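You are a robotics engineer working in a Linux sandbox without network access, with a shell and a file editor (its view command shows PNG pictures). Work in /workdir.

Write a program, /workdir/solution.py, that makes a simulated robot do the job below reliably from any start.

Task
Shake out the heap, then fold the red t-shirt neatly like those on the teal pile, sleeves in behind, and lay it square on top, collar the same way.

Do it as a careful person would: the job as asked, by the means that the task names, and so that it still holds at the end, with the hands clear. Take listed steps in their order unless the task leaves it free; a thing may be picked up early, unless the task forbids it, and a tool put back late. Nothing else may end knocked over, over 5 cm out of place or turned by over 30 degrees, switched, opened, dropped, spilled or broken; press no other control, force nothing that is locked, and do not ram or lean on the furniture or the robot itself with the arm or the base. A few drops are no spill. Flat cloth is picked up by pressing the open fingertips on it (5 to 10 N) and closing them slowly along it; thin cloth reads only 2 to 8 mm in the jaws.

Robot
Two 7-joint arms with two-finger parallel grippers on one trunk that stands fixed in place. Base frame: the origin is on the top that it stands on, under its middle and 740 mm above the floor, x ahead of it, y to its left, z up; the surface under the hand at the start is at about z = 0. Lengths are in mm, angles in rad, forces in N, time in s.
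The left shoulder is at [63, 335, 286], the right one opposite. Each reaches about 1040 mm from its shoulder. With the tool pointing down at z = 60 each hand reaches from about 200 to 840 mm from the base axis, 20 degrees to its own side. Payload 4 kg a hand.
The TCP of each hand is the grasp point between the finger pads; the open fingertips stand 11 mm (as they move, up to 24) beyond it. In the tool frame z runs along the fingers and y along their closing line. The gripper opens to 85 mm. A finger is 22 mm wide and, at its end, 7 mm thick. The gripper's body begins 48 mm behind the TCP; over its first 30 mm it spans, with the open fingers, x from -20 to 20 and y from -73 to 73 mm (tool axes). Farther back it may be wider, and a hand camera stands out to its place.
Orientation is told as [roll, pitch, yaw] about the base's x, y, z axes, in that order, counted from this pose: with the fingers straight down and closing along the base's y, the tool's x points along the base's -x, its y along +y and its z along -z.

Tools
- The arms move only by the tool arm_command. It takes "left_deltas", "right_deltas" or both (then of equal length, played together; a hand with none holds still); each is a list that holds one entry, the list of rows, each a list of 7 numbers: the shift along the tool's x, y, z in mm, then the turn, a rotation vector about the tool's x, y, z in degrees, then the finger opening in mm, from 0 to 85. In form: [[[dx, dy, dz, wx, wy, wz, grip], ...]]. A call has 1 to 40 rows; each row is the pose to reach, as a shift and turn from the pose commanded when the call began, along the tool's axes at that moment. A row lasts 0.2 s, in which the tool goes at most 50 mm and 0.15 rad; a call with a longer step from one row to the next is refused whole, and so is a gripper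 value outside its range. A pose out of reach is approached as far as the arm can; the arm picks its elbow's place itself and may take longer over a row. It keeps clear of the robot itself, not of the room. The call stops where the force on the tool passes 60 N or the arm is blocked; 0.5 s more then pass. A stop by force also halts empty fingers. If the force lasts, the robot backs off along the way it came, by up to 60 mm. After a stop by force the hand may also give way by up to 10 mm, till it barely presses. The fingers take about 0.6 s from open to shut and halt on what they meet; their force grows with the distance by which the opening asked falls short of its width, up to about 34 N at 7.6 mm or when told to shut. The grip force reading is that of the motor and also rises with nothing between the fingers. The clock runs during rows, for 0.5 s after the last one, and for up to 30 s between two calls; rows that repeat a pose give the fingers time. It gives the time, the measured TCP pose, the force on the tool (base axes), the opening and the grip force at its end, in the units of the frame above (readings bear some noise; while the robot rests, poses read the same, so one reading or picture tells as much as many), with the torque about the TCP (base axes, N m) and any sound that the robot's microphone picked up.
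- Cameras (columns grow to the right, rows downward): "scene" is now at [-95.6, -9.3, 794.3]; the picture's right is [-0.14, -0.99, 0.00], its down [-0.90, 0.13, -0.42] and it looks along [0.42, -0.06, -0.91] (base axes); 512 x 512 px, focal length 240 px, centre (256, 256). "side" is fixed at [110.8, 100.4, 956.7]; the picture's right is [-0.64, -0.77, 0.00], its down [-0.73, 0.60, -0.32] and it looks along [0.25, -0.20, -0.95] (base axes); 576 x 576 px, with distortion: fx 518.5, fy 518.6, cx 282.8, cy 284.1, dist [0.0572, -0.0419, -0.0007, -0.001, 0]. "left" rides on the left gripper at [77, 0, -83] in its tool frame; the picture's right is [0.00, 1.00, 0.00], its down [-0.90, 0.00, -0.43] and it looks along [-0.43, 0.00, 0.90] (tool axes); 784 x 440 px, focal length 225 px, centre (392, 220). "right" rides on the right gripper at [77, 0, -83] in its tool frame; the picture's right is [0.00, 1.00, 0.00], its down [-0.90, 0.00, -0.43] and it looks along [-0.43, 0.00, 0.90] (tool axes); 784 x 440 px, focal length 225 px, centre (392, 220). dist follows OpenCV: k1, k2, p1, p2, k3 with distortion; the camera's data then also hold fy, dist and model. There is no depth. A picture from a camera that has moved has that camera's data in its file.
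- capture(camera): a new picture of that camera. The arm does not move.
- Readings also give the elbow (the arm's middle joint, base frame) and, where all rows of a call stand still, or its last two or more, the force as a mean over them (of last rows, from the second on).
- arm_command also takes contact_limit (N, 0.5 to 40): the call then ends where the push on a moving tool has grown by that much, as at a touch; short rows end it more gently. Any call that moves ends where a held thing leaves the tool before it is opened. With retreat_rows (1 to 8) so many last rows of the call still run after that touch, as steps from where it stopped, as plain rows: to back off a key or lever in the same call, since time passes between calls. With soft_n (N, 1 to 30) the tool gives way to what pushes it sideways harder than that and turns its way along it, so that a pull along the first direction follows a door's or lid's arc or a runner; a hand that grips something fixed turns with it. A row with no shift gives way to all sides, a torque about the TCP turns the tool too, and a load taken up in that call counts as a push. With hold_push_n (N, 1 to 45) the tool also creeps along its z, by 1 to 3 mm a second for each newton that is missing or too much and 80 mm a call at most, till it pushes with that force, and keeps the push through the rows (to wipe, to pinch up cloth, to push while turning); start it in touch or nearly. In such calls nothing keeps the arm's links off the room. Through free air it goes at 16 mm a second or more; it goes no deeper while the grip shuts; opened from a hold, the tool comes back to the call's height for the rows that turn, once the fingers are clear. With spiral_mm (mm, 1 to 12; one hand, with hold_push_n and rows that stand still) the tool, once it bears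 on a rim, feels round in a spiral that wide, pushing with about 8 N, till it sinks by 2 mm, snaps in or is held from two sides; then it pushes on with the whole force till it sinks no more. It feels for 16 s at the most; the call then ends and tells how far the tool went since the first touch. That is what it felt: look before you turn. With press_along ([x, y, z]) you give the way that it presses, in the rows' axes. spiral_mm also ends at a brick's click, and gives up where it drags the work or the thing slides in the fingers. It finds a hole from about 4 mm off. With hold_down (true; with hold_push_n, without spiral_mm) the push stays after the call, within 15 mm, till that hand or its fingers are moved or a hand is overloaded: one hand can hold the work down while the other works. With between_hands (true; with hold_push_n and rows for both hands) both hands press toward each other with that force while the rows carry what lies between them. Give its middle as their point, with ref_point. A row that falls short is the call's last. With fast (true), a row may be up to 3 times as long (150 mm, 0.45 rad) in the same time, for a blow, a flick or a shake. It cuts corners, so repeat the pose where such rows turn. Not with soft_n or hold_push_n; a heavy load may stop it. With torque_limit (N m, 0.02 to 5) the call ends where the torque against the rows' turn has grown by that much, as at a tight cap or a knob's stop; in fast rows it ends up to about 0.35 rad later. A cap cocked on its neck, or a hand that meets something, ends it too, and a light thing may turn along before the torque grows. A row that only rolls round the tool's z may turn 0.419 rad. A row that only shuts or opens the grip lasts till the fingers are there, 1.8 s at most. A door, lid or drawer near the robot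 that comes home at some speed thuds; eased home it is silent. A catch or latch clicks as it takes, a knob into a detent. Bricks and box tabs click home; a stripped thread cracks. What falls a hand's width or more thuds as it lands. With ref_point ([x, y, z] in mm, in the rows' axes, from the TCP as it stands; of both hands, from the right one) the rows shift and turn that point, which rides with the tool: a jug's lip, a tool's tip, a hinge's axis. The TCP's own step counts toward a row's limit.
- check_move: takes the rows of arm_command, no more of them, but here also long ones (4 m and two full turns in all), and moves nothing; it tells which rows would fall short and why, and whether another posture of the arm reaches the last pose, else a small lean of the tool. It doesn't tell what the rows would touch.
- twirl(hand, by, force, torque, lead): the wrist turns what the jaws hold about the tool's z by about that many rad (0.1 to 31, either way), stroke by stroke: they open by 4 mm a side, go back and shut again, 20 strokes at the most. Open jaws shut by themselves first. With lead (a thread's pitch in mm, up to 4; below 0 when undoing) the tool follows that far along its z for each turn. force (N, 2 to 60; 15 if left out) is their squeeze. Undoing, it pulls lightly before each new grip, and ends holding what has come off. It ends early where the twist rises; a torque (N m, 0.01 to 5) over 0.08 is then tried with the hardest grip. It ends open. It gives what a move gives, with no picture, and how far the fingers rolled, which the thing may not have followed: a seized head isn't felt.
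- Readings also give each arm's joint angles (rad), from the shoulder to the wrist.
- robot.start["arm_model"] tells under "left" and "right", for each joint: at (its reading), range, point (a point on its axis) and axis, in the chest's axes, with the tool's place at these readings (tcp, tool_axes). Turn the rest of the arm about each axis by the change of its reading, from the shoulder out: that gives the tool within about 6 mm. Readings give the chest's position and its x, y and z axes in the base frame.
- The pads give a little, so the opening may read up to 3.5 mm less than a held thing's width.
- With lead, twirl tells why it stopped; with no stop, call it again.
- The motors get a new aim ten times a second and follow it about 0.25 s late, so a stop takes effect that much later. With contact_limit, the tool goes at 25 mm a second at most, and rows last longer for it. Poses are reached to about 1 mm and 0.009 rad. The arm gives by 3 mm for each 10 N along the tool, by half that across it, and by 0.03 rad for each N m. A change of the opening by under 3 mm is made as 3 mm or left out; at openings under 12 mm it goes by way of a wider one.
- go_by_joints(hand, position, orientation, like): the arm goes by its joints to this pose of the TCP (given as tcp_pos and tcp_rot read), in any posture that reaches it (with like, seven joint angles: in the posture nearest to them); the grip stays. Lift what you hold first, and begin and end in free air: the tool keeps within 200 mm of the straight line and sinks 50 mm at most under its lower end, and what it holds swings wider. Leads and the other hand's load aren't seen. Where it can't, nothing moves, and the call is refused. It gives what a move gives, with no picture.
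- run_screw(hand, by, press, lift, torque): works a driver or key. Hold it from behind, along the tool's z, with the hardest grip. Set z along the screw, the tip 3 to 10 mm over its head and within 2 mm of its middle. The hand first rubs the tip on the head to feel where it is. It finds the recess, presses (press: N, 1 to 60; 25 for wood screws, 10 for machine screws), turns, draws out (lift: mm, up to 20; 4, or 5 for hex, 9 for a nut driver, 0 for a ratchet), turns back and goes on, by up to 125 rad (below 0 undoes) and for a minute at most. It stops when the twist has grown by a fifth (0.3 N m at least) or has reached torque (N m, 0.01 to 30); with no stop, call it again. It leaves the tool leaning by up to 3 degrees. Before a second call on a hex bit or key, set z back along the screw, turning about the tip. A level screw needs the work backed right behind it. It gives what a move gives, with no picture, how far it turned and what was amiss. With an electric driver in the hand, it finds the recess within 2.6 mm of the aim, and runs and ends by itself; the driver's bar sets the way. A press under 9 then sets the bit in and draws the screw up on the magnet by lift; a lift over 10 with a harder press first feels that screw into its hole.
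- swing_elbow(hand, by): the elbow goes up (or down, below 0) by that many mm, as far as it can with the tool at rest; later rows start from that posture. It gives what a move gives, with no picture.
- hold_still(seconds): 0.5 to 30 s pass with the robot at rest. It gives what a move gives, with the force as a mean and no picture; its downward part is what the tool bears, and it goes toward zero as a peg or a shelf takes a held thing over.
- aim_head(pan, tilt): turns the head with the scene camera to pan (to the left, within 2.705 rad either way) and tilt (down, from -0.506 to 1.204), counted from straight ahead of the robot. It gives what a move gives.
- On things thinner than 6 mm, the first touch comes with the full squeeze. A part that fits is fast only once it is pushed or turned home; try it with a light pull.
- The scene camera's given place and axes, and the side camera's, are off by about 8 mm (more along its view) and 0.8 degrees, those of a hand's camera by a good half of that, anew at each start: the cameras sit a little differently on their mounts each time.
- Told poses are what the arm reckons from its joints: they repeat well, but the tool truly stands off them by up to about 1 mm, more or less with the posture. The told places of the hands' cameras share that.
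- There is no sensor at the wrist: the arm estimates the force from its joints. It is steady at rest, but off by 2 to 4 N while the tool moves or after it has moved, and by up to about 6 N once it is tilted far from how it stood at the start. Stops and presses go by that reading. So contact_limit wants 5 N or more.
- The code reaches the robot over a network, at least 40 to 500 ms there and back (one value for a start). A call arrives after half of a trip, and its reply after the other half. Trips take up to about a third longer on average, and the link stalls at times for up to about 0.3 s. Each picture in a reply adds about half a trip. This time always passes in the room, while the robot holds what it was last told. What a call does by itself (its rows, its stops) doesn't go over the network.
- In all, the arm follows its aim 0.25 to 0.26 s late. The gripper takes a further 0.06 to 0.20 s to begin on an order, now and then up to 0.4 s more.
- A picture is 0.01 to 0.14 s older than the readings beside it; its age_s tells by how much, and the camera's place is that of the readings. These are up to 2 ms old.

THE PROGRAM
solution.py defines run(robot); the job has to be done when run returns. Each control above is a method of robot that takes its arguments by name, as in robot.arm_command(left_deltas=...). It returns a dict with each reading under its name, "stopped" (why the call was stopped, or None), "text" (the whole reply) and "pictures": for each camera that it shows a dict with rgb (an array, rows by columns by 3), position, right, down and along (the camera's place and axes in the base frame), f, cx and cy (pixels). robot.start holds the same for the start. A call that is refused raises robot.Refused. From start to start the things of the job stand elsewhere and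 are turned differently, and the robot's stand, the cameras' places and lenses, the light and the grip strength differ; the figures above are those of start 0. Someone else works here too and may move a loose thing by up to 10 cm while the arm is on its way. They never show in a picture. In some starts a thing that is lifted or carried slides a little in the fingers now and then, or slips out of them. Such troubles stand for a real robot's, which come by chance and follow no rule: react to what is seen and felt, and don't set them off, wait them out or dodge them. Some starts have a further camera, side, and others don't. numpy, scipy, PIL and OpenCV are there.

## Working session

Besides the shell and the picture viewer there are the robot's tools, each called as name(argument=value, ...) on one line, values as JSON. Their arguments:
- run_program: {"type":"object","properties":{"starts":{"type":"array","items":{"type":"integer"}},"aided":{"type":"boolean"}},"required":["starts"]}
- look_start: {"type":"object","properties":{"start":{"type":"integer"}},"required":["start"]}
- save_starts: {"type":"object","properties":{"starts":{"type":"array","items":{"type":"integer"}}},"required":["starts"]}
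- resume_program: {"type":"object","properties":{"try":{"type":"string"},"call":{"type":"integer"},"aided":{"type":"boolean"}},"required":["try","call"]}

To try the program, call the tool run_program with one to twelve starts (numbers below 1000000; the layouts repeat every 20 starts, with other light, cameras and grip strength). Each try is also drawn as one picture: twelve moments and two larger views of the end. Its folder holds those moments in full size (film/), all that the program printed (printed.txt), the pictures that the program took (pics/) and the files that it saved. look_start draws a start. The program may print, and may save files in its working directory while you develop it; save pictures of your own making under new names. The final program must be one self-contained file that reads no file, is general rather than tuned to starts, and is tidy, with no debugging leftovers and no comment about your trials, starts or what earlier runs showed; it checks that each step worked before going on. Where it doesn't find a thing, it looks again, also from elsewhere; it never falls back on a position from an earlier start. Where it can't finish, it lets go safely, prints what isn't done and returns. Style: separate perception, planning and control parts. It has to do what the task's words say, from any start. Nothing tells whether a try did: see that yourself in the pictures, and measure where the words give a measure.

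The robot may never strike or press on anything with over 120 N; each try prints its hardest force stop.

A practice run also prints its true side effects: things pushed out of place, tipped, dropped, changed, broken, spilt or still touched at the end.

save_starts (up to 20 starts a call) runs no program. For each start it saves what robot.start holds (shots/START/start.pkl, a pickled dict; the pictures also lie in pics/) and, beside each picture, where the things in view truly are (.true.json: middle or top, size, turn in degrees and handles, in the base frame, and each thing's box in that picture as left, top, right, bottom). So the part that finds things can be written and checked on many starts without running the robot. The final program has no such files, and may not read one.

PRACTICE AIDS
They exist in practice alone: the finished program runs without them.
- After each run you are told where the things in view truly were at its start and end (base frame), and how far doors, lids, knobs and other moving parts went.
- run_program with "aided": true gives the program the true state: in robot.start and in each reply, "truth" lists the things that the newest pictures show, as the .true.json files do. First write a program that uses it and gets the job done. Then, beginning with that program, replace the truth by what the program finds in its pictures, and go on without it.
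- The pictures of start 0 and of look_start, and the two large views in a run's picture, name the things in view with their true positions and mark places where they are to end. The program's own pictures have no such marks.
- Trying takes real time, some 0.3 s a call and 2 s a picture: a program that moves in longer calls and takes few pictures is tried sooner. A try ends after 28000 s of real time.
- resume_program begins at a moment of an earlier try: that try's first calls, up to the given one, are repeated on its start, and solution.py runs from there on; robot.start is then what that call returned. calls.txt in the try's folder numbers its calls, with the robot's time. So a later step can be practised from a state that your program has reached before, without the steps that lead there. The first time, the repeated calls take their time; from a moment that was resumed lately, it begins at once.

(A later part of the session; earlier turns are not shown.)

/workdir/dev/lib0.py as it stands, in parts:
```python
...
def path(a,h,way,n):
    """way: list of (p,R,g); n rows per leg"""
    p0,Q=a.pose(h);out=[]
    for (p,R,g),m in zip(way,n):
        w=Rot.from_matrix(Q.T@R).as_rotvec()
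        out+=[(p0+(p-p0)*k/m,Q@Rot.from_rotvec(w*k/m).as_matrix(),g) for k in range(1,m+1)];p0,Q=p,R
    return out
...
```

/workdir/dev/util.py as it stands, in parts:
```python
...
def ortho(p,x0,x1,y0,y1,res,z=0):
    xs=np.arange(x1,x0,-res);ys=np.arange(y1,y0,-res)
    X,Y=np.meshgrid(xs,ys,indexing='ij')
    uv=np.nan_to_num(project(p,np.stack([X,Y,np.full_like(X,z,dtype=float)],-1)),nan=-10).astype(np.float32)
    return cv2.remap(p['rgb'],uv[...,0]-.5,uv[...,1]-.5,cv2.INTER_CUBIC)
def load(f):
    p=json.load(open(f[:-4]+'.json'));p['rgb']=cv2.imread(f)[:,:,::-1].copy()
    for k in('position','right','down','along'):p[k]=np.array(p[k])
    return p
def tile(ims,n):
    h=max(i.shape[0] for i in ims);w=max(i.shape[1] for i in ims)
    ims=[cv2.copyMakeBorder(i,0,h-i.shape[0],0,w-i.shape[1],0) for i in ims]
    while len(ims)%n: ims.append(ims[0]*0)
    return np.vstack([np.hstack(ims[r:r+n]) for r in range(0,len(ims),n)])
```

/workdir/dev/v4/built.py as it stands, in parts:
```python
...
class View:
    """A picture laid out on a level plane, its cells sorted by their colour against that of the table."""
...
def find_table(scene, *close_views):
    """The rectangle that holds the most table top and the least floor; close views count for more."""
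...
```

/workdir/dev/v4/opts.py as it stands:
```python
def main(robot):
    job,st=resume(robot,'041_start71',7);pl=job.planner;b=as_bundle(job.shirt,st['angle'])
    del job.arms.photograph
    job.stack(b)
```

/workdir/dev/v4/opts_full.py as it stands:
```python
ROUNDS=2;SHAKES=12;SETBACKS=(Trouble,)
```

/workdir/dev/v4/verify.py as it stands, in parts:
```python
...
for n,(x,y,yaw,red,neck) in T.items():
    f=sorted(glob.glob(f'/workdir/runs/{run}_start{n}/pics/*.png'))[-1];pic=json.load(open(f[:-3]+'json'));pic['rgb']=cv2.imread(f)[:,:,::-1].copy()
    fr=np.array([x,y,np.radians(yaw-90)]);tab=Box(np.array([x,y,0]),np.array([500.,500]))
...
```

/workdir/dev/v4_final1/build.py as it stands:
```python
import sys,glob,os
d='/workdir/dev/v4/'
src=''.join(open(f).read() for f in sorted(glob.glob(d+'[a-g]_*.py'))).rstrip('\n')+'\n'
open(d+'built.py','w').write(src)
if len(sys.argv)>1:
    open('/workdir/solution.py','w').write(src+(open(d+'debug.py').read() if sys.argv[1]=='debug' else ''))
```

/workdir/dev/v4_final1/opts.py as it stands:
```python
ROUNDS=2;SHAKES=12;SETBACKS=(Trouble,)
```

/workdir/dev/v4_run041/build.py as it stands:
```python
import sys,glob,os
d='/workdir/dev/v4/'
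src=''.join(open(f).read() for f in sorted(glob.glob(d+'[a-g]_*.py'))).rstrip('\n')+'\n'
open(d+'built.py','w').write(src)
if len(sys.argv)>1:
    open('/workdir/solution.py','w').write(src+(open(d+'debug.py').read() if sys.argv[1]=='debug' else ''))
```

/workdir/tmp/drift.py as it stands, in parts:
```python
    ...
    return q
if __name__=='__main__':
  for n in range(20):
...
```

```bash
cd /workdir/dev/v4; cp opts_full.py opts.py; python3 build.py final; grep -nE 'open\(|exec\(|/workdir|truth|pickle' /workdir/solution.py; echo grep done; md5sum /workdir/solution.py; (timeout 250 python3 mock.py 3 2>&1 | tail -5); rm -rf ../v4_final2; cp -r ../v4 ../v4_final2; diff /workdir/runs/042_start201/solution.py /workdir/solution.py
```

```text
grep done
b7a325384998abca4a74cf27a4715e82  /workdir/solution.py
first side   cpu 17.7 cost    15 motion    10 hands lr         centre [450.  10.] angle -135 rows 50 joints 2
second side  cpu  0.7 cost     0 motion     0 hands lr         centre [430.  28.] angle -135 rows 26 joints 2
cross fold   cpu  0.7 cost    39 motion    39 hands rl         centre [329. -27.] angle   45 rows 42 joints 2
stack        cpu  7.2 cost    16 motion    11 hands rl         centre [329. 430.] angle   20 rows 57 joints 2
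The red t-shirt lies folded on the pile.
360c360
<               -17 < sheet.width(40, -20) - FOLDED_WIDTH < 15, -11 < sheet.length - FOLDED_LENGTH < 19)
---
>               -17 < sheet.width(40, -20) - FOLDED_WIDTH < 15, -9 < sheet.length - FOLDED_LENGTH < 20)
367c367
<     offsets = local(pile.frame, place(box.frame, corners * box.size)) - corners * (pile.size + 6)
---
>     offsets = local(pile.frame, place(box.frame, corners * box.size)) - corners * (pile.size + 10)
644,645c644,647
< Gesture = namedtuple('Gesture', 'name tracks centre angle opening thickness push shake_at step sweep cost',
<                      defaults=(35., 7., 7., None, 45., 0., 0.))
---
> # One track of stances for each hand, from the pinch to the release, and where the shirt is to lie afterwards. The hands
> # move on by `ease` while their fingers open, and then by `sweep` with the fingers open.
> Gesture = namedtuple('Gesture', 'name tracks centre angle opening thickness push shake_at step ease sweep cost',
>                      defaults=(35., 7., 7., None, 45., 0., 0., 0.))
758c760
<         withdrawn[..., :2] += gesture.sweep * unit(withdrawn[..., :2] - grips[:, None])
---
>         withdrawn[..., :2] += (gesture.ease + gesture.sweep) * unit(tracks[:, -1:, :2] - tracks[:, -2:-1, :2])
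908c910
<         goals = np.c_[grips[:, 0] - sheet.middle(45, 110) + sheet.middle(-90, -25), 2 * FOLDED_LENGTH - 7 - grips[:, 1]]
---
>         goals = np.c_[grips[:, 0] - sheet.middle(45, 110) + sheet.middle(-90, -25), 2 * FOLDED_LENGTH - 1 - grips[:, 1]]
915,916c917,918
<         enough down to take the hem underneath with it. Hands that tilt along the edge on their way shift and turn the
<         bundle, and the aim allows for that."""
---
>         enough down to take the hem underneath with it. The aim allows for the pile's top shirt being drawn along a
>         little, and for hands that tilt along the edge on their way, which shifts and turns the bundle."""
922,923c924,926
<             aim = middle - [side * 7, sheet.length / 2 + 12 * tilt]
<             frames, cost = slide_route(start, shifted(self.pile.frame, aim, side * (PI / 2 - .02 - .11 * tilt)), run_up)
---
>             target = shifted(self.pile.frame, (side * 4, -4))
>             end = shifted(target, middle - [side * 11, sheet.length / 2 + 12 * tilt], side * (PI / 2 - .02 - .11 * tilt))
>             frames, cost = slide_route(start, end, run_up)
930c933
<             yield Gesture('stack', tracks, self.pile.frame[:2], self.pile.frame[2], 56., 16., 9.5, step=20., cost=cost)
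---
>             yield Gesture('stack', tracks, target[:2], target[2], 56., 16., 9.5, step=20., ease=21., cost=cost)
1051a1055,1060
>     def release(self, ways, opening, ease):
>         """Opens the fingers; hands that ease onward meanwhile do not push the cloth back with their rear fingers."""
>         shares = np.array([.4, .7, 1, 1] if ease else [1., 1])
>         self.send({hand: self.at[hand] + np.outer(ease * shares, np.r_[way, 0, 0, 0, 0]) for hand, way in ways.items()},
>                   opening * shares)
> 
1063c1072,1073
<         self.stay(paths, [max(32., gesture.opening - 4)] * 2)
---
>         self.release({hand: unit(path[last, :2] - path[last - 1, :2]) for hand, path in paths.items()},
>                      max(32., gesture.opening - 4), gesture.ease)
1214,1217c1224,1228
<             if self.attempt(self.planner.stack(bundle)):
<                 view = self.look_at_shirt(pile.frame[:2], 440., PILE_HEIGHT + 15)
<                 bundle = as_bundle(self.shirt, pile.frame[2])
<                 if bundle and misalignment(bundle, pile, view) < ALIGNMENT:
---
>             plan = self.planner.stack(bundle)
>             if self.attempt(plan):
>                 view = self.look_at_shirt(plan.gesture.centre, 440., PILE_HEIGHT + 15)
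>                 bundle, target = as_bundle(self.shirt, plan.gesture.angle), np.r_[plan.gesture.centre, plan.gesture.angle]
>                 if bundle and misalignment(bundle, Box(target, pile.size), view) < ALIGNMENT:
```

run_program(starts=[220,221,222,225,226,228,229,230,231,233,237,238])

```text
start 220: the program ran to its end; ended at 1158 s after 405 calls; force stops 0; side effects: none; picture: runs/047_start220/film.png
truly, at the start (base frame, mm): small red t-shirt middle [196.0, -40.0, 33.0], its own corners (two of the hem, then the upper outer ends) [[121.0, -44.0, 2.0], [182.0, -39.0, 2.0], [236.0, -142.0, 1.0], [141.0, 30.0, 1.0]], the middle of its top edge [279.0, -53.0, 9.0], 19% lying open
truly, at the end (base frame, mm): small red t-shirt middle [342.0, 467.0, 55.0], its own corners (two of the hem, then the upper outer ends) [[274.0, 426.0, 46.0], [290.0, 519.0, 47.0], [278.0, 504.0, 48.0], [322.0, 393.0, 50.0]], the middle of its top edge [225.0, 444.0, 41.0], 29% lying open; folded teal t-shirt middle [342.0, 458.0, 31.0], turned 103.0 degrees; folded teal t-shirt middle [343.0, 448.0, 10.0], turned 101.0 degrees
Starting over: a fold did not come out neat.
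Starting over: a fold did not come out neat.
Letting go (draw): the fingers hold no cloth.
Letting go (draw): stopped in row 3 (right hand): the held thing left the tool; the commanded pose is now the measured one.
Letting go (draw): the fingers hold no cloth.
The red t-shirt lies folded on the pile.

start 221: the program ran to its end; ended at 471 s after 154 calls; force stops 0; side effects: none; picture: runs/047_start221/film.png
truly, at the start (base frame, mm): small red t-shirt middle [454.0, 90.0, 33.0], its own corners (two of the hem, then the upper outer ends) [[530.0, 94.0, 2.0], [468.0, 89.0, 2.0], [414.0, 192.0, 1.0], [509.0, 20.0, 1.0]], the middle of its top edge [371.0, 103.0, 9.0], 19% lying open; folded teal t-shirt middle [298.0, -350.0, 31.0], turned -110.0 degrees; folded teal t-shirt middle [296.0, -344.0, 10.0], turned -112.0 degrees
truly, at the end (base frame, mm): small red t-shirt middle [289.0, -348.0, 54.0], its own corners (two of the hem, then the upper outer ends) [[378.0, -336.0, 47.0], [347.0, -417.0, 50.0], [329.0, -357.0, 50.0], [302.0, -398.0, 63.0]], the middle of its top edge [397.0, -386.0, 44.0], 28% lying open; folded teal t-shirt middle [297.0, -351.0, 31.0], turned -109.0 degrees; folded teal t-shirt middle [296.0, -344.0, 10.0], turned -112.0 degrees
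The red t-shirt lies folded on the pile.

start 222: the program ran to its end; ended at 2103 s after 692 calls; force stops 0; side effects: none; picture: runs/047_start222/film.png
truly, at the start (base frame, mm): small red t-shirt middle [258.0, 102.0, 33.0], its own corners (two of the hem, then the upper outer ends) [[308.0, 158.0, 2.0], [268.0, 111.0, 2.0], [156.0, 146.0, 1.0], [345.0, 91.0, 1.0]], the middle of its top edge [189.0, 52.0, 9.0], 19% lying open; folded teal t-shirt middle [449.0, -285.0, 31.0], turned -29.0 degrees; folded teal t-shirt middle [442.0, -281.0, 10.0], turned -31.0 degrees
truly, at the end (base frame, mm): small red t-shirt middle [473.0, -62.0, 6.0], its own corners (two of the hem, then the upper outer ends) [[247.0, -116.0, 18.0], [243.0, 60.0, 5.0], [586.0, 145.0, 1.0], [595.0, -37.0, 9.0]], the middle of its top edge [667.0, -103.0, 2.0], 74% lying open
Starting over: the shirt did not stay neat and square.
Starting over: a fold did not come out neat.
Starting over: a fold did not come out neat.
Starting over: a fold did not come out neat.
Not done: the shirt is not folded neatly or laid on the pile (a fold did not come out neat).

start 225: the program ran to its end; ended at 1272 s after 419 calls; force stops 0; side effects: none; picture: runs/047_start225/film.png
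truly, at the start (base frame, mm): small red t-shirt middle [196.0, -40.0, 33.0], its own corners (two of the hem, then the upper outer ends) [[121.0, -44.0, 2.0], [182.0, -39.0, 2.0], [236.0, -142.0, 1.0], [141.0, 30.0, 1.0]], the middle of its top edge [279.0, -53.0, 9.0], 19% lying open; folded teal t-shirt middle [343.0, 419.0, 31.0], turned 72.0 degrees; folded teal t-shirt middle [344.0, 414.0, 10.0], turned 69.0 degrees
truly, at the end (base frame, mm): small red t-shirt middle [354.0, 413.0, 55.0], its own corners (two of the hem, then the upper outer ends) [[272.0, 423.0, 51.0], [286.0, 493.0, 52.0], [310.0, 386.0, 72.0], [324.0, 359.0, 59.0]], the middle of its top edge [255.0, 450.0, 44.0], 27% lying open; folded teal t-shirt middle [344.0, 423.0, 31.0], turned 72.0 degrees; folded teal t-shirt middle [345.0, 414.0, 10.0], turned 69.0 degrees
Starting over: a fold did not come out neat.
Starting over: the shirt did not stay neat and square.
Starting over: a fold did not come out neat.
The red t-shirt lies folded on the pile.

start 226: the program ran to its end; ended at 2460 s after 742 calls; force stops 0; side effects: none; picture: runs/047_start226/film.png
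truly, at the start (base frame, mm): small red t-shirt middle [184.0, -60.0, 33.0], its own corners (two of the hem, then the upper outer ends) [[259.0, -56.0, 2.0], [198.0, -61.0, 2.0], [144.0, 42.0, 1.0], [239.0, -130.0, 1.0]], the middle of its top edge [101.0, -47.0, 9.0], 20% lying open; folded teal t-shirt middle [341.0, 444.0, 31.0], turned 86.0 degrees; folded teal t-shirt middle [343.0, 445.0, 10.0], turned 83.0 degrees
truly, at the end (base frame, mm): small red t-shirt middle [344.0, 462.0, 54.0], its own corners (two of the hem, then the upper outer ends) [[252.0, 438.0, 49.0], [266.0, 496.0, 52.0], [303.0, 479.0, 46.0], [313.0, 515.0, 55.0]], the middle of its top edge [232.0, 481.0, 43.0], 27% lying open; folded teal t-shirt middle [342.0, 451.0, 31.0], turned 85.0 degrees; folded teal t-shirt middle [343.0, 445.0, 10.0], turned 83.0 degrees
Starting over: the shirt did not stay neat and square.
Starting over: the shirt did not stay neat and square.
Starting over: the shirt did not stay neat and square.
Starting over: the shirt did not stay neat and square.
The red t-shirt lies folded on the pile.

start 228: the program ran to its end; ended at 1051 s after 321 calls; force stops 0; side effects: none; picture: runs/047_start228/film.png
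truly, at the start (base frame, mm): small red t-shirt middle [258.0, 102.0, 33.0], its own corners (two of the hem, then the upper outer ends) [[308.0, 158.0, 2.0], [268.0, 111.0, 2.0], [156.0, 146.0, 1.0], [345.0, 91.0, 1.0]], the middle of its top edge [189.0, 52.0, 9.0], 19% lying open; folded teal t-shirt middle [459.0, -317.0, 31.0], turned -26.0 degrees; folded teal t-shirt middle [453.0, -315.0, 10.0], turned -29.0 degrees
truly, at the end (base frame, mm): small red t-shirt middle [462.0, -327.0, 55.0], its own corners (two of the hem, then the upper outer ends) [[438.0, -222.0, 51.0], [546.0, -268.0, 49.0], [511.0, -295.0, 47.0], [401.0, -283.0, 58.0]], the middle of its top edge [512.0, -231.0, 45.0], 28% lying open; folded teal t-shirt middle [475.0, -324.0, 31.0], turned -23.0 degrees; folded teal t-shirt middle [457.0, -317.0, 10.0], turned -28.0 degrees
Starting over: the shirt did not stay neat and square.
The red t-shirt lies folded on the pile.

start 229: the program ran to its end; ended at 538 s after 168 calls; force stops 0; side effects: none; picture: runs/047_start229/film.png
truly, at the start (base frame, mm): small red t-shirt middle [252.0, 54.0, 33.0], its own corners (two of the hem, then the upper outer ends) [[201.0, -2.0, 2.0], [241.0, 45.0, 2.0], [353.0, 10.0, 1.0], [164.0, 64.0, 1.0]], the middle of its top edge [320.0, 104.0, 9.0], 20% lying open; folded teal t-shirt middle [488.0, -411.0, 31.0], turned -35.0 degrees; folded teal t-shirt middle [481.0, -405.0, 10.0], turned -37.0 degrees
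truly, at the end (base frame, mm): small red t-shirt middle [490.0, -421.0, 54.0], its own corners (two of the hem, then the upper outer ends) [[495.0, -350.0, 47.0], [567.0, -378.0, 51.0], [504.0, -396.0, 51.0], [490.0, -363.0, 51.0]], the middle of its top edge [572.0, -339.0, 43.0], 30% lying open; folded teal t-shirt middle [500.0, -420.0, 31.0], turned -33.0 degrees; folded teal t-shirt middle [484.0, -407.0, 10.0], turned -37.0 degrees
The red t-shirt lies folded on the pile.

start 230: the program ran to its end; ended at 1662 s after 570 calls; force stops 0; side effects: none; picture: runs/047_start230/film.png
truly, at the start (base frame, mm): small red t-shirt middle [196.0, -40.0, 33.0], its own corners (two of the hem, then the upper outer ends) [[121.0, -44.0, 2.0], [182.0, -39.0, 2.0], [236.0, -142.0, 1.0], [141.0, 30.0, 1.0]], the middle of its top edge [279.0, -53.0, 9.0], 19% lying open; folded teal t-shirt middle [356.0, 338.0, 31.0], turned 70.0 degrees; folded teal t-shirt middle [358.0, 331.0, 10.0], turned 67.0 degrees
truly, at the end (base frame, mm): small red t-shirt middle [361.0, 329.0, 56.0], its own corners (two of the hem, then the upper outer ends) [[288.0, 320.0, 52.0], [313.0, 416.0, 45.0], [306.0, 378.0, 49.0], [289.0, 262.0, 50.0]], the middle of its top edge [249.0, 379.0, 43.0], 29% lying open; folded teal t-shirt middle [364.0, 363.0, 31.0], turned 70.0 degrees; folded teal t-shirt middle [359.0, 336.0, 10.0], turned 68.0 degrees
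Starting over: the shirt did not stay neat and square.
Starting over: the shirt did not stay neat and square.
The red t-shirt lies folded on the pile.

start 231: the program ran to its end; ended at 410 s after 123 calls; force stops 0; side effects: none; picture: runs/047_start231/film.png
truly, at the start (base frame, mm): small red t-shirt middle [258.0, 102.0, 33.0], its own corners (two of the hem, then the upper outer ends) [[308.0, 158.0, 2.0], [268.0, 111.0, 2.0], [156.0, 146.0, 1.0], [345.0, 91.0, 1.0]], the middle of its top edge [189.0, 52.0, 9.0], 19% lying open; folded teal t-shirt middle [440.0, -305.0, 31.0], turned -33.0 degrees; folded teal t-shirt middle [433.0, -299.0, 10.0], turned -36.0 degrees
truly, at the end (base frame, mm): small red t-shirt middle [438.0, -313.0, 55.0], its own corners (two of the hem, then the upper outer ends) [[419.0, -228.0, 53.0], [509.0, -274.0, 47.0], [440.0, -244.0, 60.0], [380.0, -252.0, 60.0]], the middle of its top edge [506.0, -218.0, 43.0], 29% lying open; folded teal t-shirt middle [440.0, -305.0, 31.0], turned -33.0 degrees; folded teal t-shirt middle [433.0, -299.0, 10.0], turned -36.0 degrees
The red t-shirt lies folded on the pile.

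start 233: the program ran to its end; ended at 763 s after 240 calls; force stops 0; side effects: none; picture: runs/047_start233/film.png
truly, at the start (base frame, mm): small red t-shirt middle [466.0, 10.0, 33.0], its own corners (two of the hem, then the upper outer ends) [[391.0, 6.0, 2.0], [452.0, 11.0, 2.0], [506.0, -92.0, 1.0], [411.0, 80.0, 1.0]], the middle of its top edge [549.0, -3.0, 9.0], 20% lying open; folded teal t-shirt middle [296.0, -418.0, 31.0], turned -99.0 degrees; folded teal t-shirt middle [294.0, -420.0, 10.0], turned -101.0 degrees
truly, at the end (base frame, mm): small red t-shirt middle [281.0, -427.0, 53.0], its own corners (two of the hem, then the upper outer ends) [[358.0, -395.0, 49.0], [344.0, -487.0, 53.0], [336.0, -449.0, 47.0], [329.0, -474.0, 60.0]], the middle of its top edge [397.0, -439.0, 43.0], 30% lying open; folded teal t-shirt middle [296.0, -418.0, 31.0], turned -99.0 degrees; folded teal t-shirt middle [294.0, -420.0, 10.0], turned -101.0 degrees
Starting over: a fold did not come out neat.
The red t-shirt lies folded on the pile.

start 237: the program ran to its end; ended at 406 s after 136 calls; force stops 0; side effects: none; picture: runs/047_start237/film.png
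truly, at the start (base frame, mm): small red t-shirt middle [196.0, -40.0, 33.0], its own corners (two of the hem, then the upper outer ends) [[121.0, -44.0, 2.0], [182.0, -39.0, 2.0], [236.0, -142.0, 1.0], [141.0, 30.0, 1.0]], the middle of its top edge [279.0, -53.0, 9.0], 19% lying open
truly, at the end (base frame, mm): small red t-shirt middle [363.0, 423.0, 56.0], its own corners (two of the hem, then the upper outer ends) [[270.0, 407.0, 56.0], [315.0, 486.0, 49.0], [364.0, 501.0, 52.0], [320.0, 388.0, 60.0]], the middle of its top edge [263.0, 475.0, 44.0], 29% lying open; folded teal t-shirt middle [351.0, 418.0, 31.0], turned 64.0 degrees; folded teal t-shirt middle [353.0, 409.0, 10.0], turned 61.0 degrees
The red t-shirt lies folded on the pile.

start 238: the program ran to its end; ended at 354 s after 109 calls; force stops 0; side effects: none; picture: runs/047_start238/film.png
truly, at the start (base frame, mm): small red t-shirt middle [184.0, -60.0, 33.0], its own corners (two of the hem, then the upper outer ends) [[259.0, -56.0, 2.0], [198.0, -61.0, 2.0], [144.0, 42.0, 1.0], [239.0, -130.0, 1.0]], the middle of its top edge [101.0, -47.0, 9.0], 20% lying open; folded teal t-shirt middle [346.0, 386.0, 31.0], turned 108.0 degrees; folded teal t-shirt middle [348.0, 379.0, 10.0], turned 105.0 degrees
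truly, at the end (base frame, mm): small red t-shirt middle [353.0, 388.0, 54.0], its own corners (two of the hem, then the upper outer ends) [[295.0, 324.0, 49.0], [288.0, 403.0, 57.0], [312.0, 347.0, 47.0], [292.0, 419.0, 56.0]], the middle of its top edge [243.0, 357.0, 43.0], 29% lying open; folded teal t-shirt middle [346.0, 386.0, 31.0], turned 108.0 degrees; folded teal t-shirt middle [348.0, 379.0, 10.0], turned 105.0 degrees
The red t-shirt lies folded on the pile.
```

```bash
cd /workdir; md5sum solution.py runs/047_start220/solution.py runs/042_start201/solution.py; ls runs/047_start226; ls runs/047_start226/pics | wc -l; ls runs/047_start226/pics | head -60 | tr '\n' ' '; head -30 runs/047_start226/calls.txt | cut -c1-150; cat dev/util.py | head -60
```

```text
b7a325384998abca4a74cf27a4715e82  solution.py
b7a325384998abca4a74cf27a4715e82  runs/047_start220/solution.py
3984b1da00df02b92970de30a219c075  runs/042_start201/solution.py
calls.txt
film
film.png
pics
printed.txt
solution.py
136
000_left.json 000_left.png 000_right.json 000_right.png 000_scene.json 000_scene.png 000_side.json 000_side.png 006_left.json 006_left.png 012_right.json 012_right.png 030_right.json 030_right.png 052_left.json 052_left.png 073_right.json 073_right.png 090_right.json 090_right.png 105_right.json 105_right.png 121_right.json 121_right.png 125_left.json 125_left.png 140_left.json 140_left.png 155_left.json 155_left.png 159_right.json 159_right.png 174_right.json 174_right.png 191_right.json 191_right.png 208_left.json 208_left.png 222_left.json 222_left.png 237_left.json 237_left.png 251_left.json 251_left.png 254_left.json 254_left.png 270_left.json 270_left.png 284_left.json 284_left.png 288_right.json 288_right.png 302_right.json 302_right.png 318_right.json 318_right.png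 334_left.json 334_left.png 348_left.json 348_left.png 1 8.9 s go_by_joints
2 16.5 s go_by_joints
3 17.9 s arm_command
4 18.3 s capture
5 21.5 s go_by_joints
6 26.2 s go_by_joints
7 27.6 s arm_command
8 28.1 s capture
9 34.2 s go_by_joints
10 36.0 s arm_command
11 37.4 s arm_command
12 43.5 s arm_command
13 45.2 s arm_command
14 50.1 s arm_command
15 52.5 s arm_command
16 57.8 s arm_command
17 59.4 s arm_command
18 62.1 s arm_command
19 65.5 s go_by_joints
20 67.3 s arm_command
21 67.8 s capture
22 75.4 s go_by_joints
23 80.1 s go_by_joints
24 81.9 s arm_command
25 83.3 s arm_command
26 89.5 s arm_command
27 91.1 s arm_command
28 95.1 s arm_command
29 97.4 s arm_command
30 101.0 s arm_command
import pickle,numpy as np,cv2,json,glob,os
def project(p,P):
    d=np.asarray(P,float)-np.asarray(p['position'])
    x=d@np.asarray(p['right']);y=d@np.asarray(p['down']);z=d@np.asarray(p['along'])
    z=np.where(z>1e-6,z,np.nan)
    x=x/z;y=y/z
    if 'dist' in p:
        k1,k2,p1,p2,k3=p['dist'];r2=x*x+y*y;k=1+k1*r2+k2*r2*r2+k3*r2**3
        x,y=x*k+2*p1*x*y+p2*(r2+2*x*x),y*k+p1*(r2+2*y*y)+2*p2*x*y
    return np.stack([x*p['f']+p['cx'],y*p.get('fy',p['f'])+p['cy']],-1)
def ortho(p,x0,x1,y0,y1,res,z=0):
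    xs=np.arange(x1,x0,-res);ys=np.arange(y1,y0,-res)
    X,Y=np.meshgrid(xs,ys,indexing='ij')
    uv=np.nan_to_num(project(p,np.stack([X,Y,np.full_like(X,z,dtype=float)],-1)),nan=-10).astype(np.float32)
    return cv2.remap(p['rgb'],uv[...,0]-.5,uv[...,1]-.5,cv2.INTER_CUBIC)
def load(f):
    p=json.load(open(f[:-4]+'.json'));p['rgb']=cv2.imread(f)[:,:,::-1].copy()
    for k in('position','right','down','along'):p[k]=np.array(p[k])
    return p
def tile(ims,n):
    h=max(i.shape[0] for i in ims);w=max(i.shape[1] for i in ims)
    ims=[cv2.copyMakeBorder(i,0,h-i.shape[0],0,w-i.shape[1],0) for i in ims]
    while len(ims)%n: ims.append(ims[0]*0)
    return np.vstack([np.hstack(ims[r:r+n]) for r in range(0,len(ims),n)])
```

```bash
cd /workdir/dev/v4; cat > /workdir/tmp/true047.txt <<'E'
{220:(342,458,103,(342,467),(225,444)),221:(297,-351,-109,(289,-348),(397,-386)),225:(344,423,72,(354,413),(255,450)),226:(342,451,85,(344,462),(232,481)),228:(475,-324,-23,(462,-327),(512,-231)),229:(500,-420,-33,(490,-421),(572,-339)),230:(364,363,70,(361,329),(249,379)),231:(440,-305,-33,(438,-313),(506,-218)),233:(296,-418,-99,(281,-427),(397,-439)),237:(351,418,64,(363,423),(263,475)),238:(346,386,108,(353,388),(243,357))}
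E
rm -f /workdir/tmp/o.jpg; python3 verify.py 047
```

```text
220 size [185. 227.] edges out(+)/in(-) [ 0. -2.  7. -9.] worst corner 14 turn -3 deg sticks out 3 | true middle [9. 2.] true neck [  13. -117.]
221 size [184. 223.] edges out(+)/in(-) [ -7.   3.   5. -10.] worst corner 13 turn 1 deg sticks out 4 | true middle [-0.  9.] true neck [   1. -106.]
225 size [181. 219.] edges out(+)/in(-) [ -4.  -5. -14.   4.] worst corner 14 turn -0 deg sticks out 7 | true middle [-6. 13.] true neck [ -2. -93.]
226 size [188. 222.] edges out(+)/in(-) [  9. -11.  -1.  -9.] worst corner 11 turn -1 deg sticks out 2 | true middle [11.  1.] true neck [  20. -112.]
228 size [190. 214.] edges out(+)/in(-) [ -7.   8.  -6. -11.] worst corner 11 turn -0 deg sticks out 4 | true middle [-11.   8.] true neck [  -2. -100.]
229 size [194. 224.] edges out(+)/in(-) [-10.  16. -10.   1.] worst corner 22 turn -3 deg sticks out 3 | true middle [-8.  6.] true neck [  16. -107.]
230 size [185. 231.] edges out(+)/in(-) [-32.  27.   9.  -8.] worst corner 35 turn 2 deg sticks out 6 | true middle [-33.   9.] true neck [ -24. -114.]
231 size [185. 227.] edges out(+)/in(-) [  6. -10.  -4.   1.] worst corner 14 turn 2 deg sticks out 12 | true middle [3. 8.] true neck [   8. -109.]
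233 size [189. 224.] edges out(+)/in(-) [ 9. -9. -7. -1.] worst corner 19 turn 5 deg sticks out 4 | true middle [11. 13.] true neck [   5. -103.]
237 size [187. 222.] edges out(+)/in(-) [ 12. -14.  -1.  -6.] worst corner 14 turn 0 deg sticks out 5 | true middle [10.  9.] true neck [  13. -104.]
238 size [186. 223.] edges out(+)/in(-) [-11.   6.   2.  -8.] worst corner 12 turn 2 deg sticks out 4 | true middle [-0.  7.] true neck [   4. -107.]
```

View /workdir/tmp/o.jpg

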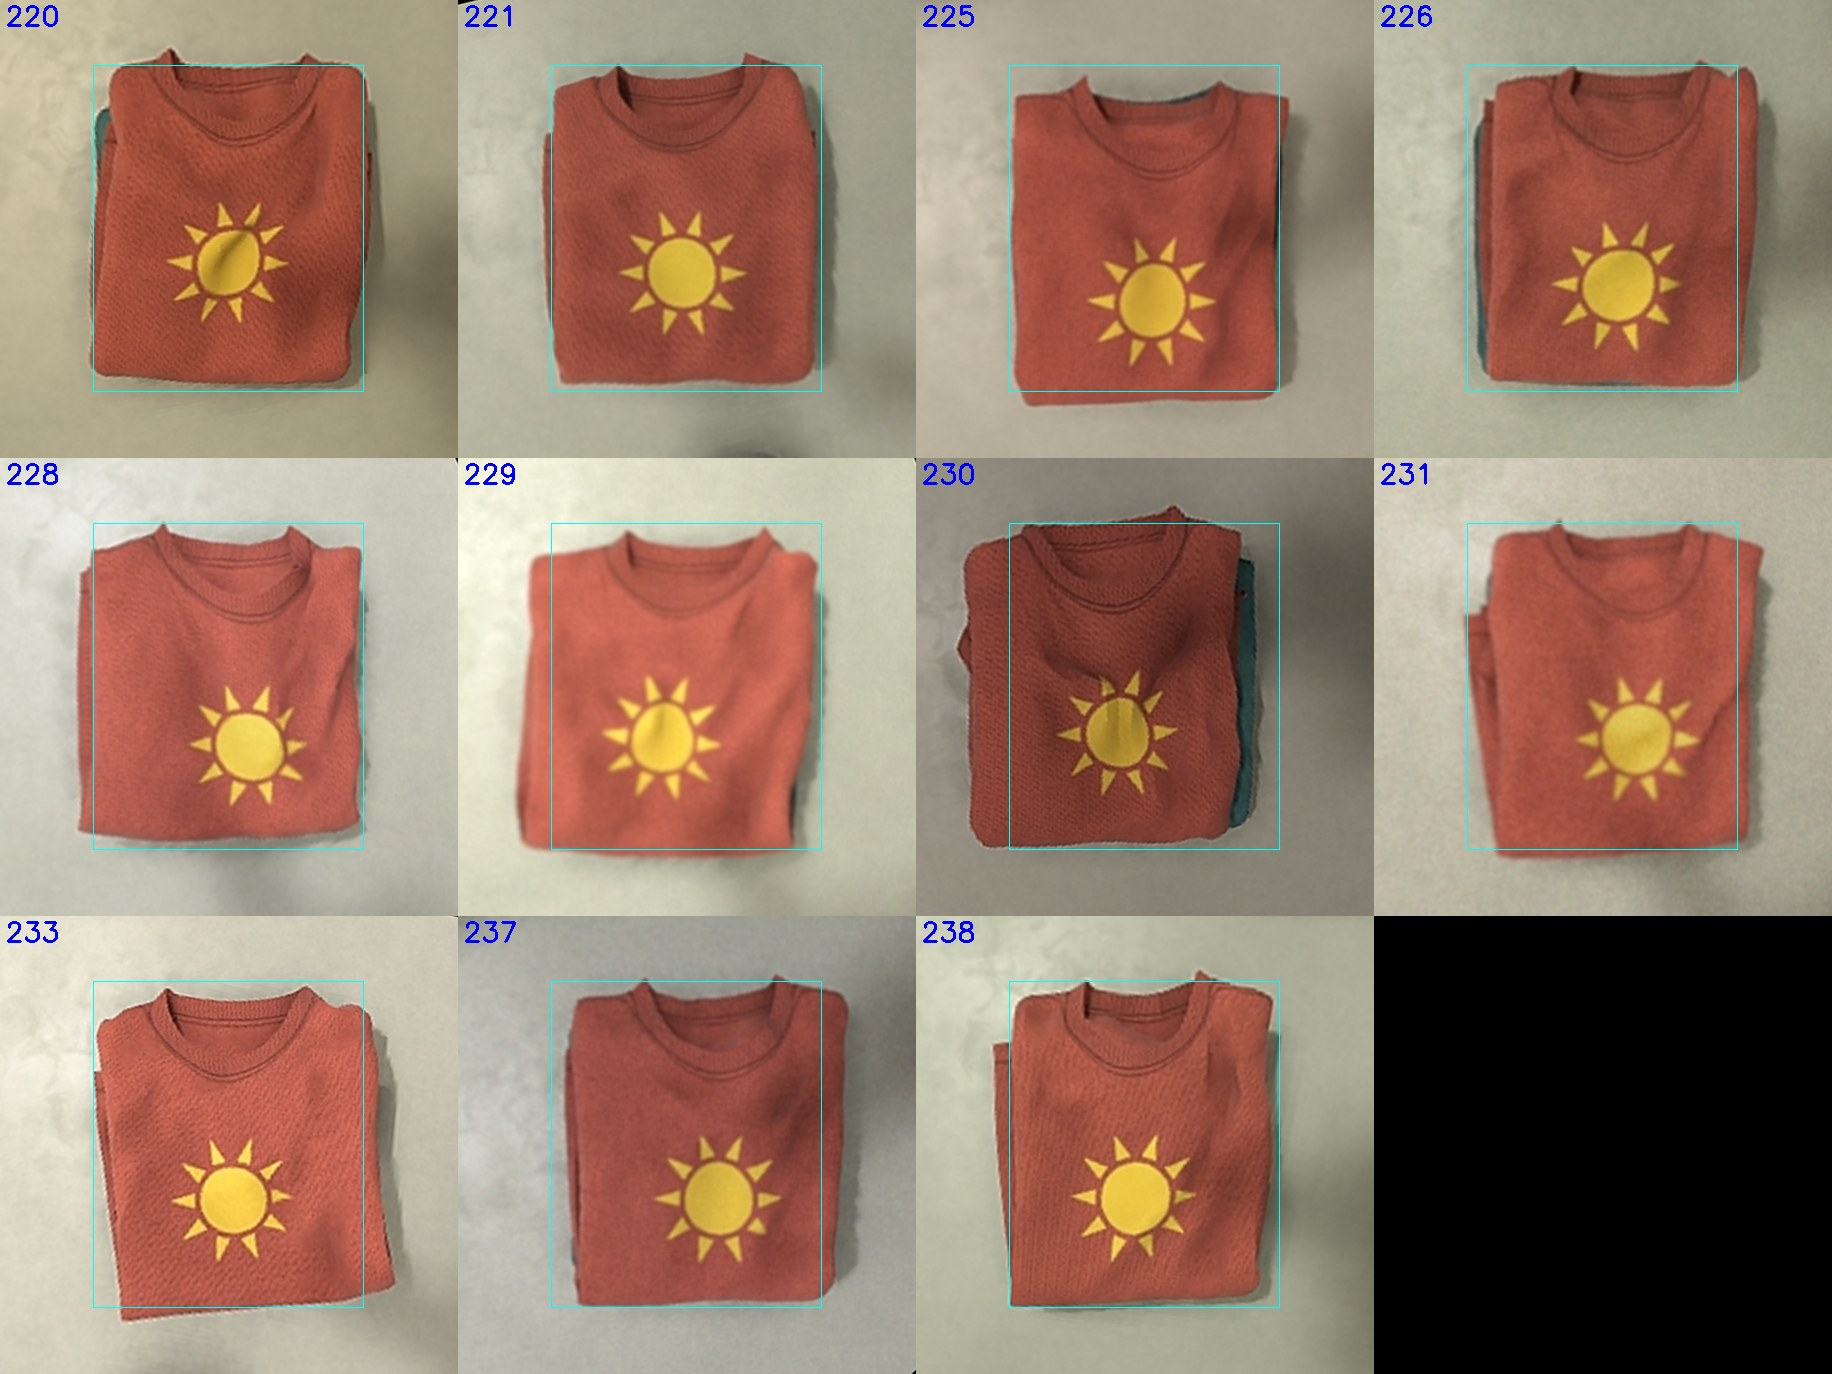

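```bash
cd /workdir/dev/v4; cat > t_seq.py <<'E'
import sys;sys.path[:0]=['/workdir/dev/v4','/workdir/dev']
from util import *
from built import *
import util
np.set_printoptions(suppress=True,precision=0)
# every hand picture of a run, with what the checks make of it
def pics(run,n):
    return [f for f in sorted(glob.glob(f'/workdir/runs/{run}_start{n}/pics/*.png')) if not f.split('/')[-1].startswith('000') and 'scene' not in f]
def table_of(run,n):
    return find_table(View(load(f'/workdir/runs/{run}_start{n}/pics/000_scene.png'),0.))
if __name__=='__main__':
  run=sys.argv[1]
  for n in sys.argv[2:]:
    ims=[]
    for f in pics(run,n):
        p=load(f);c=p['position']
        h=c[2]
        im=ortho(p,c[0]-290,c[0]+290,c[1]-290,c[1]+290,3.,10)[:,:,::-1].copy()
        cv2.putText(im,'%s h%.0f'%(f.split('/')[-1][:3],h),(3,14),0,.5,(255,0,0),2);ims.append(im)
    cv2.imwrite(f'/workdir/tmp/seq{n}.jpg',tile(ims,10),[cv2.IMWRITE_JPEG_QUALITY,80])
E
python3 t_seq.py 047 220 222 225 226 228 230 233; ls /workdir/tmp/seq*
```

```text
/workdir/tmp/seq220.jpg
/workdir/tmp/seq222.jpg
/workdir/tmp/seq225.jpg
/workdir/tmp/seq226.jpg
/workdir/tmp/seq228.jpg
/workdir/tmp/seq230.jpg
/workdir/tmp/seq233.jpg
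```

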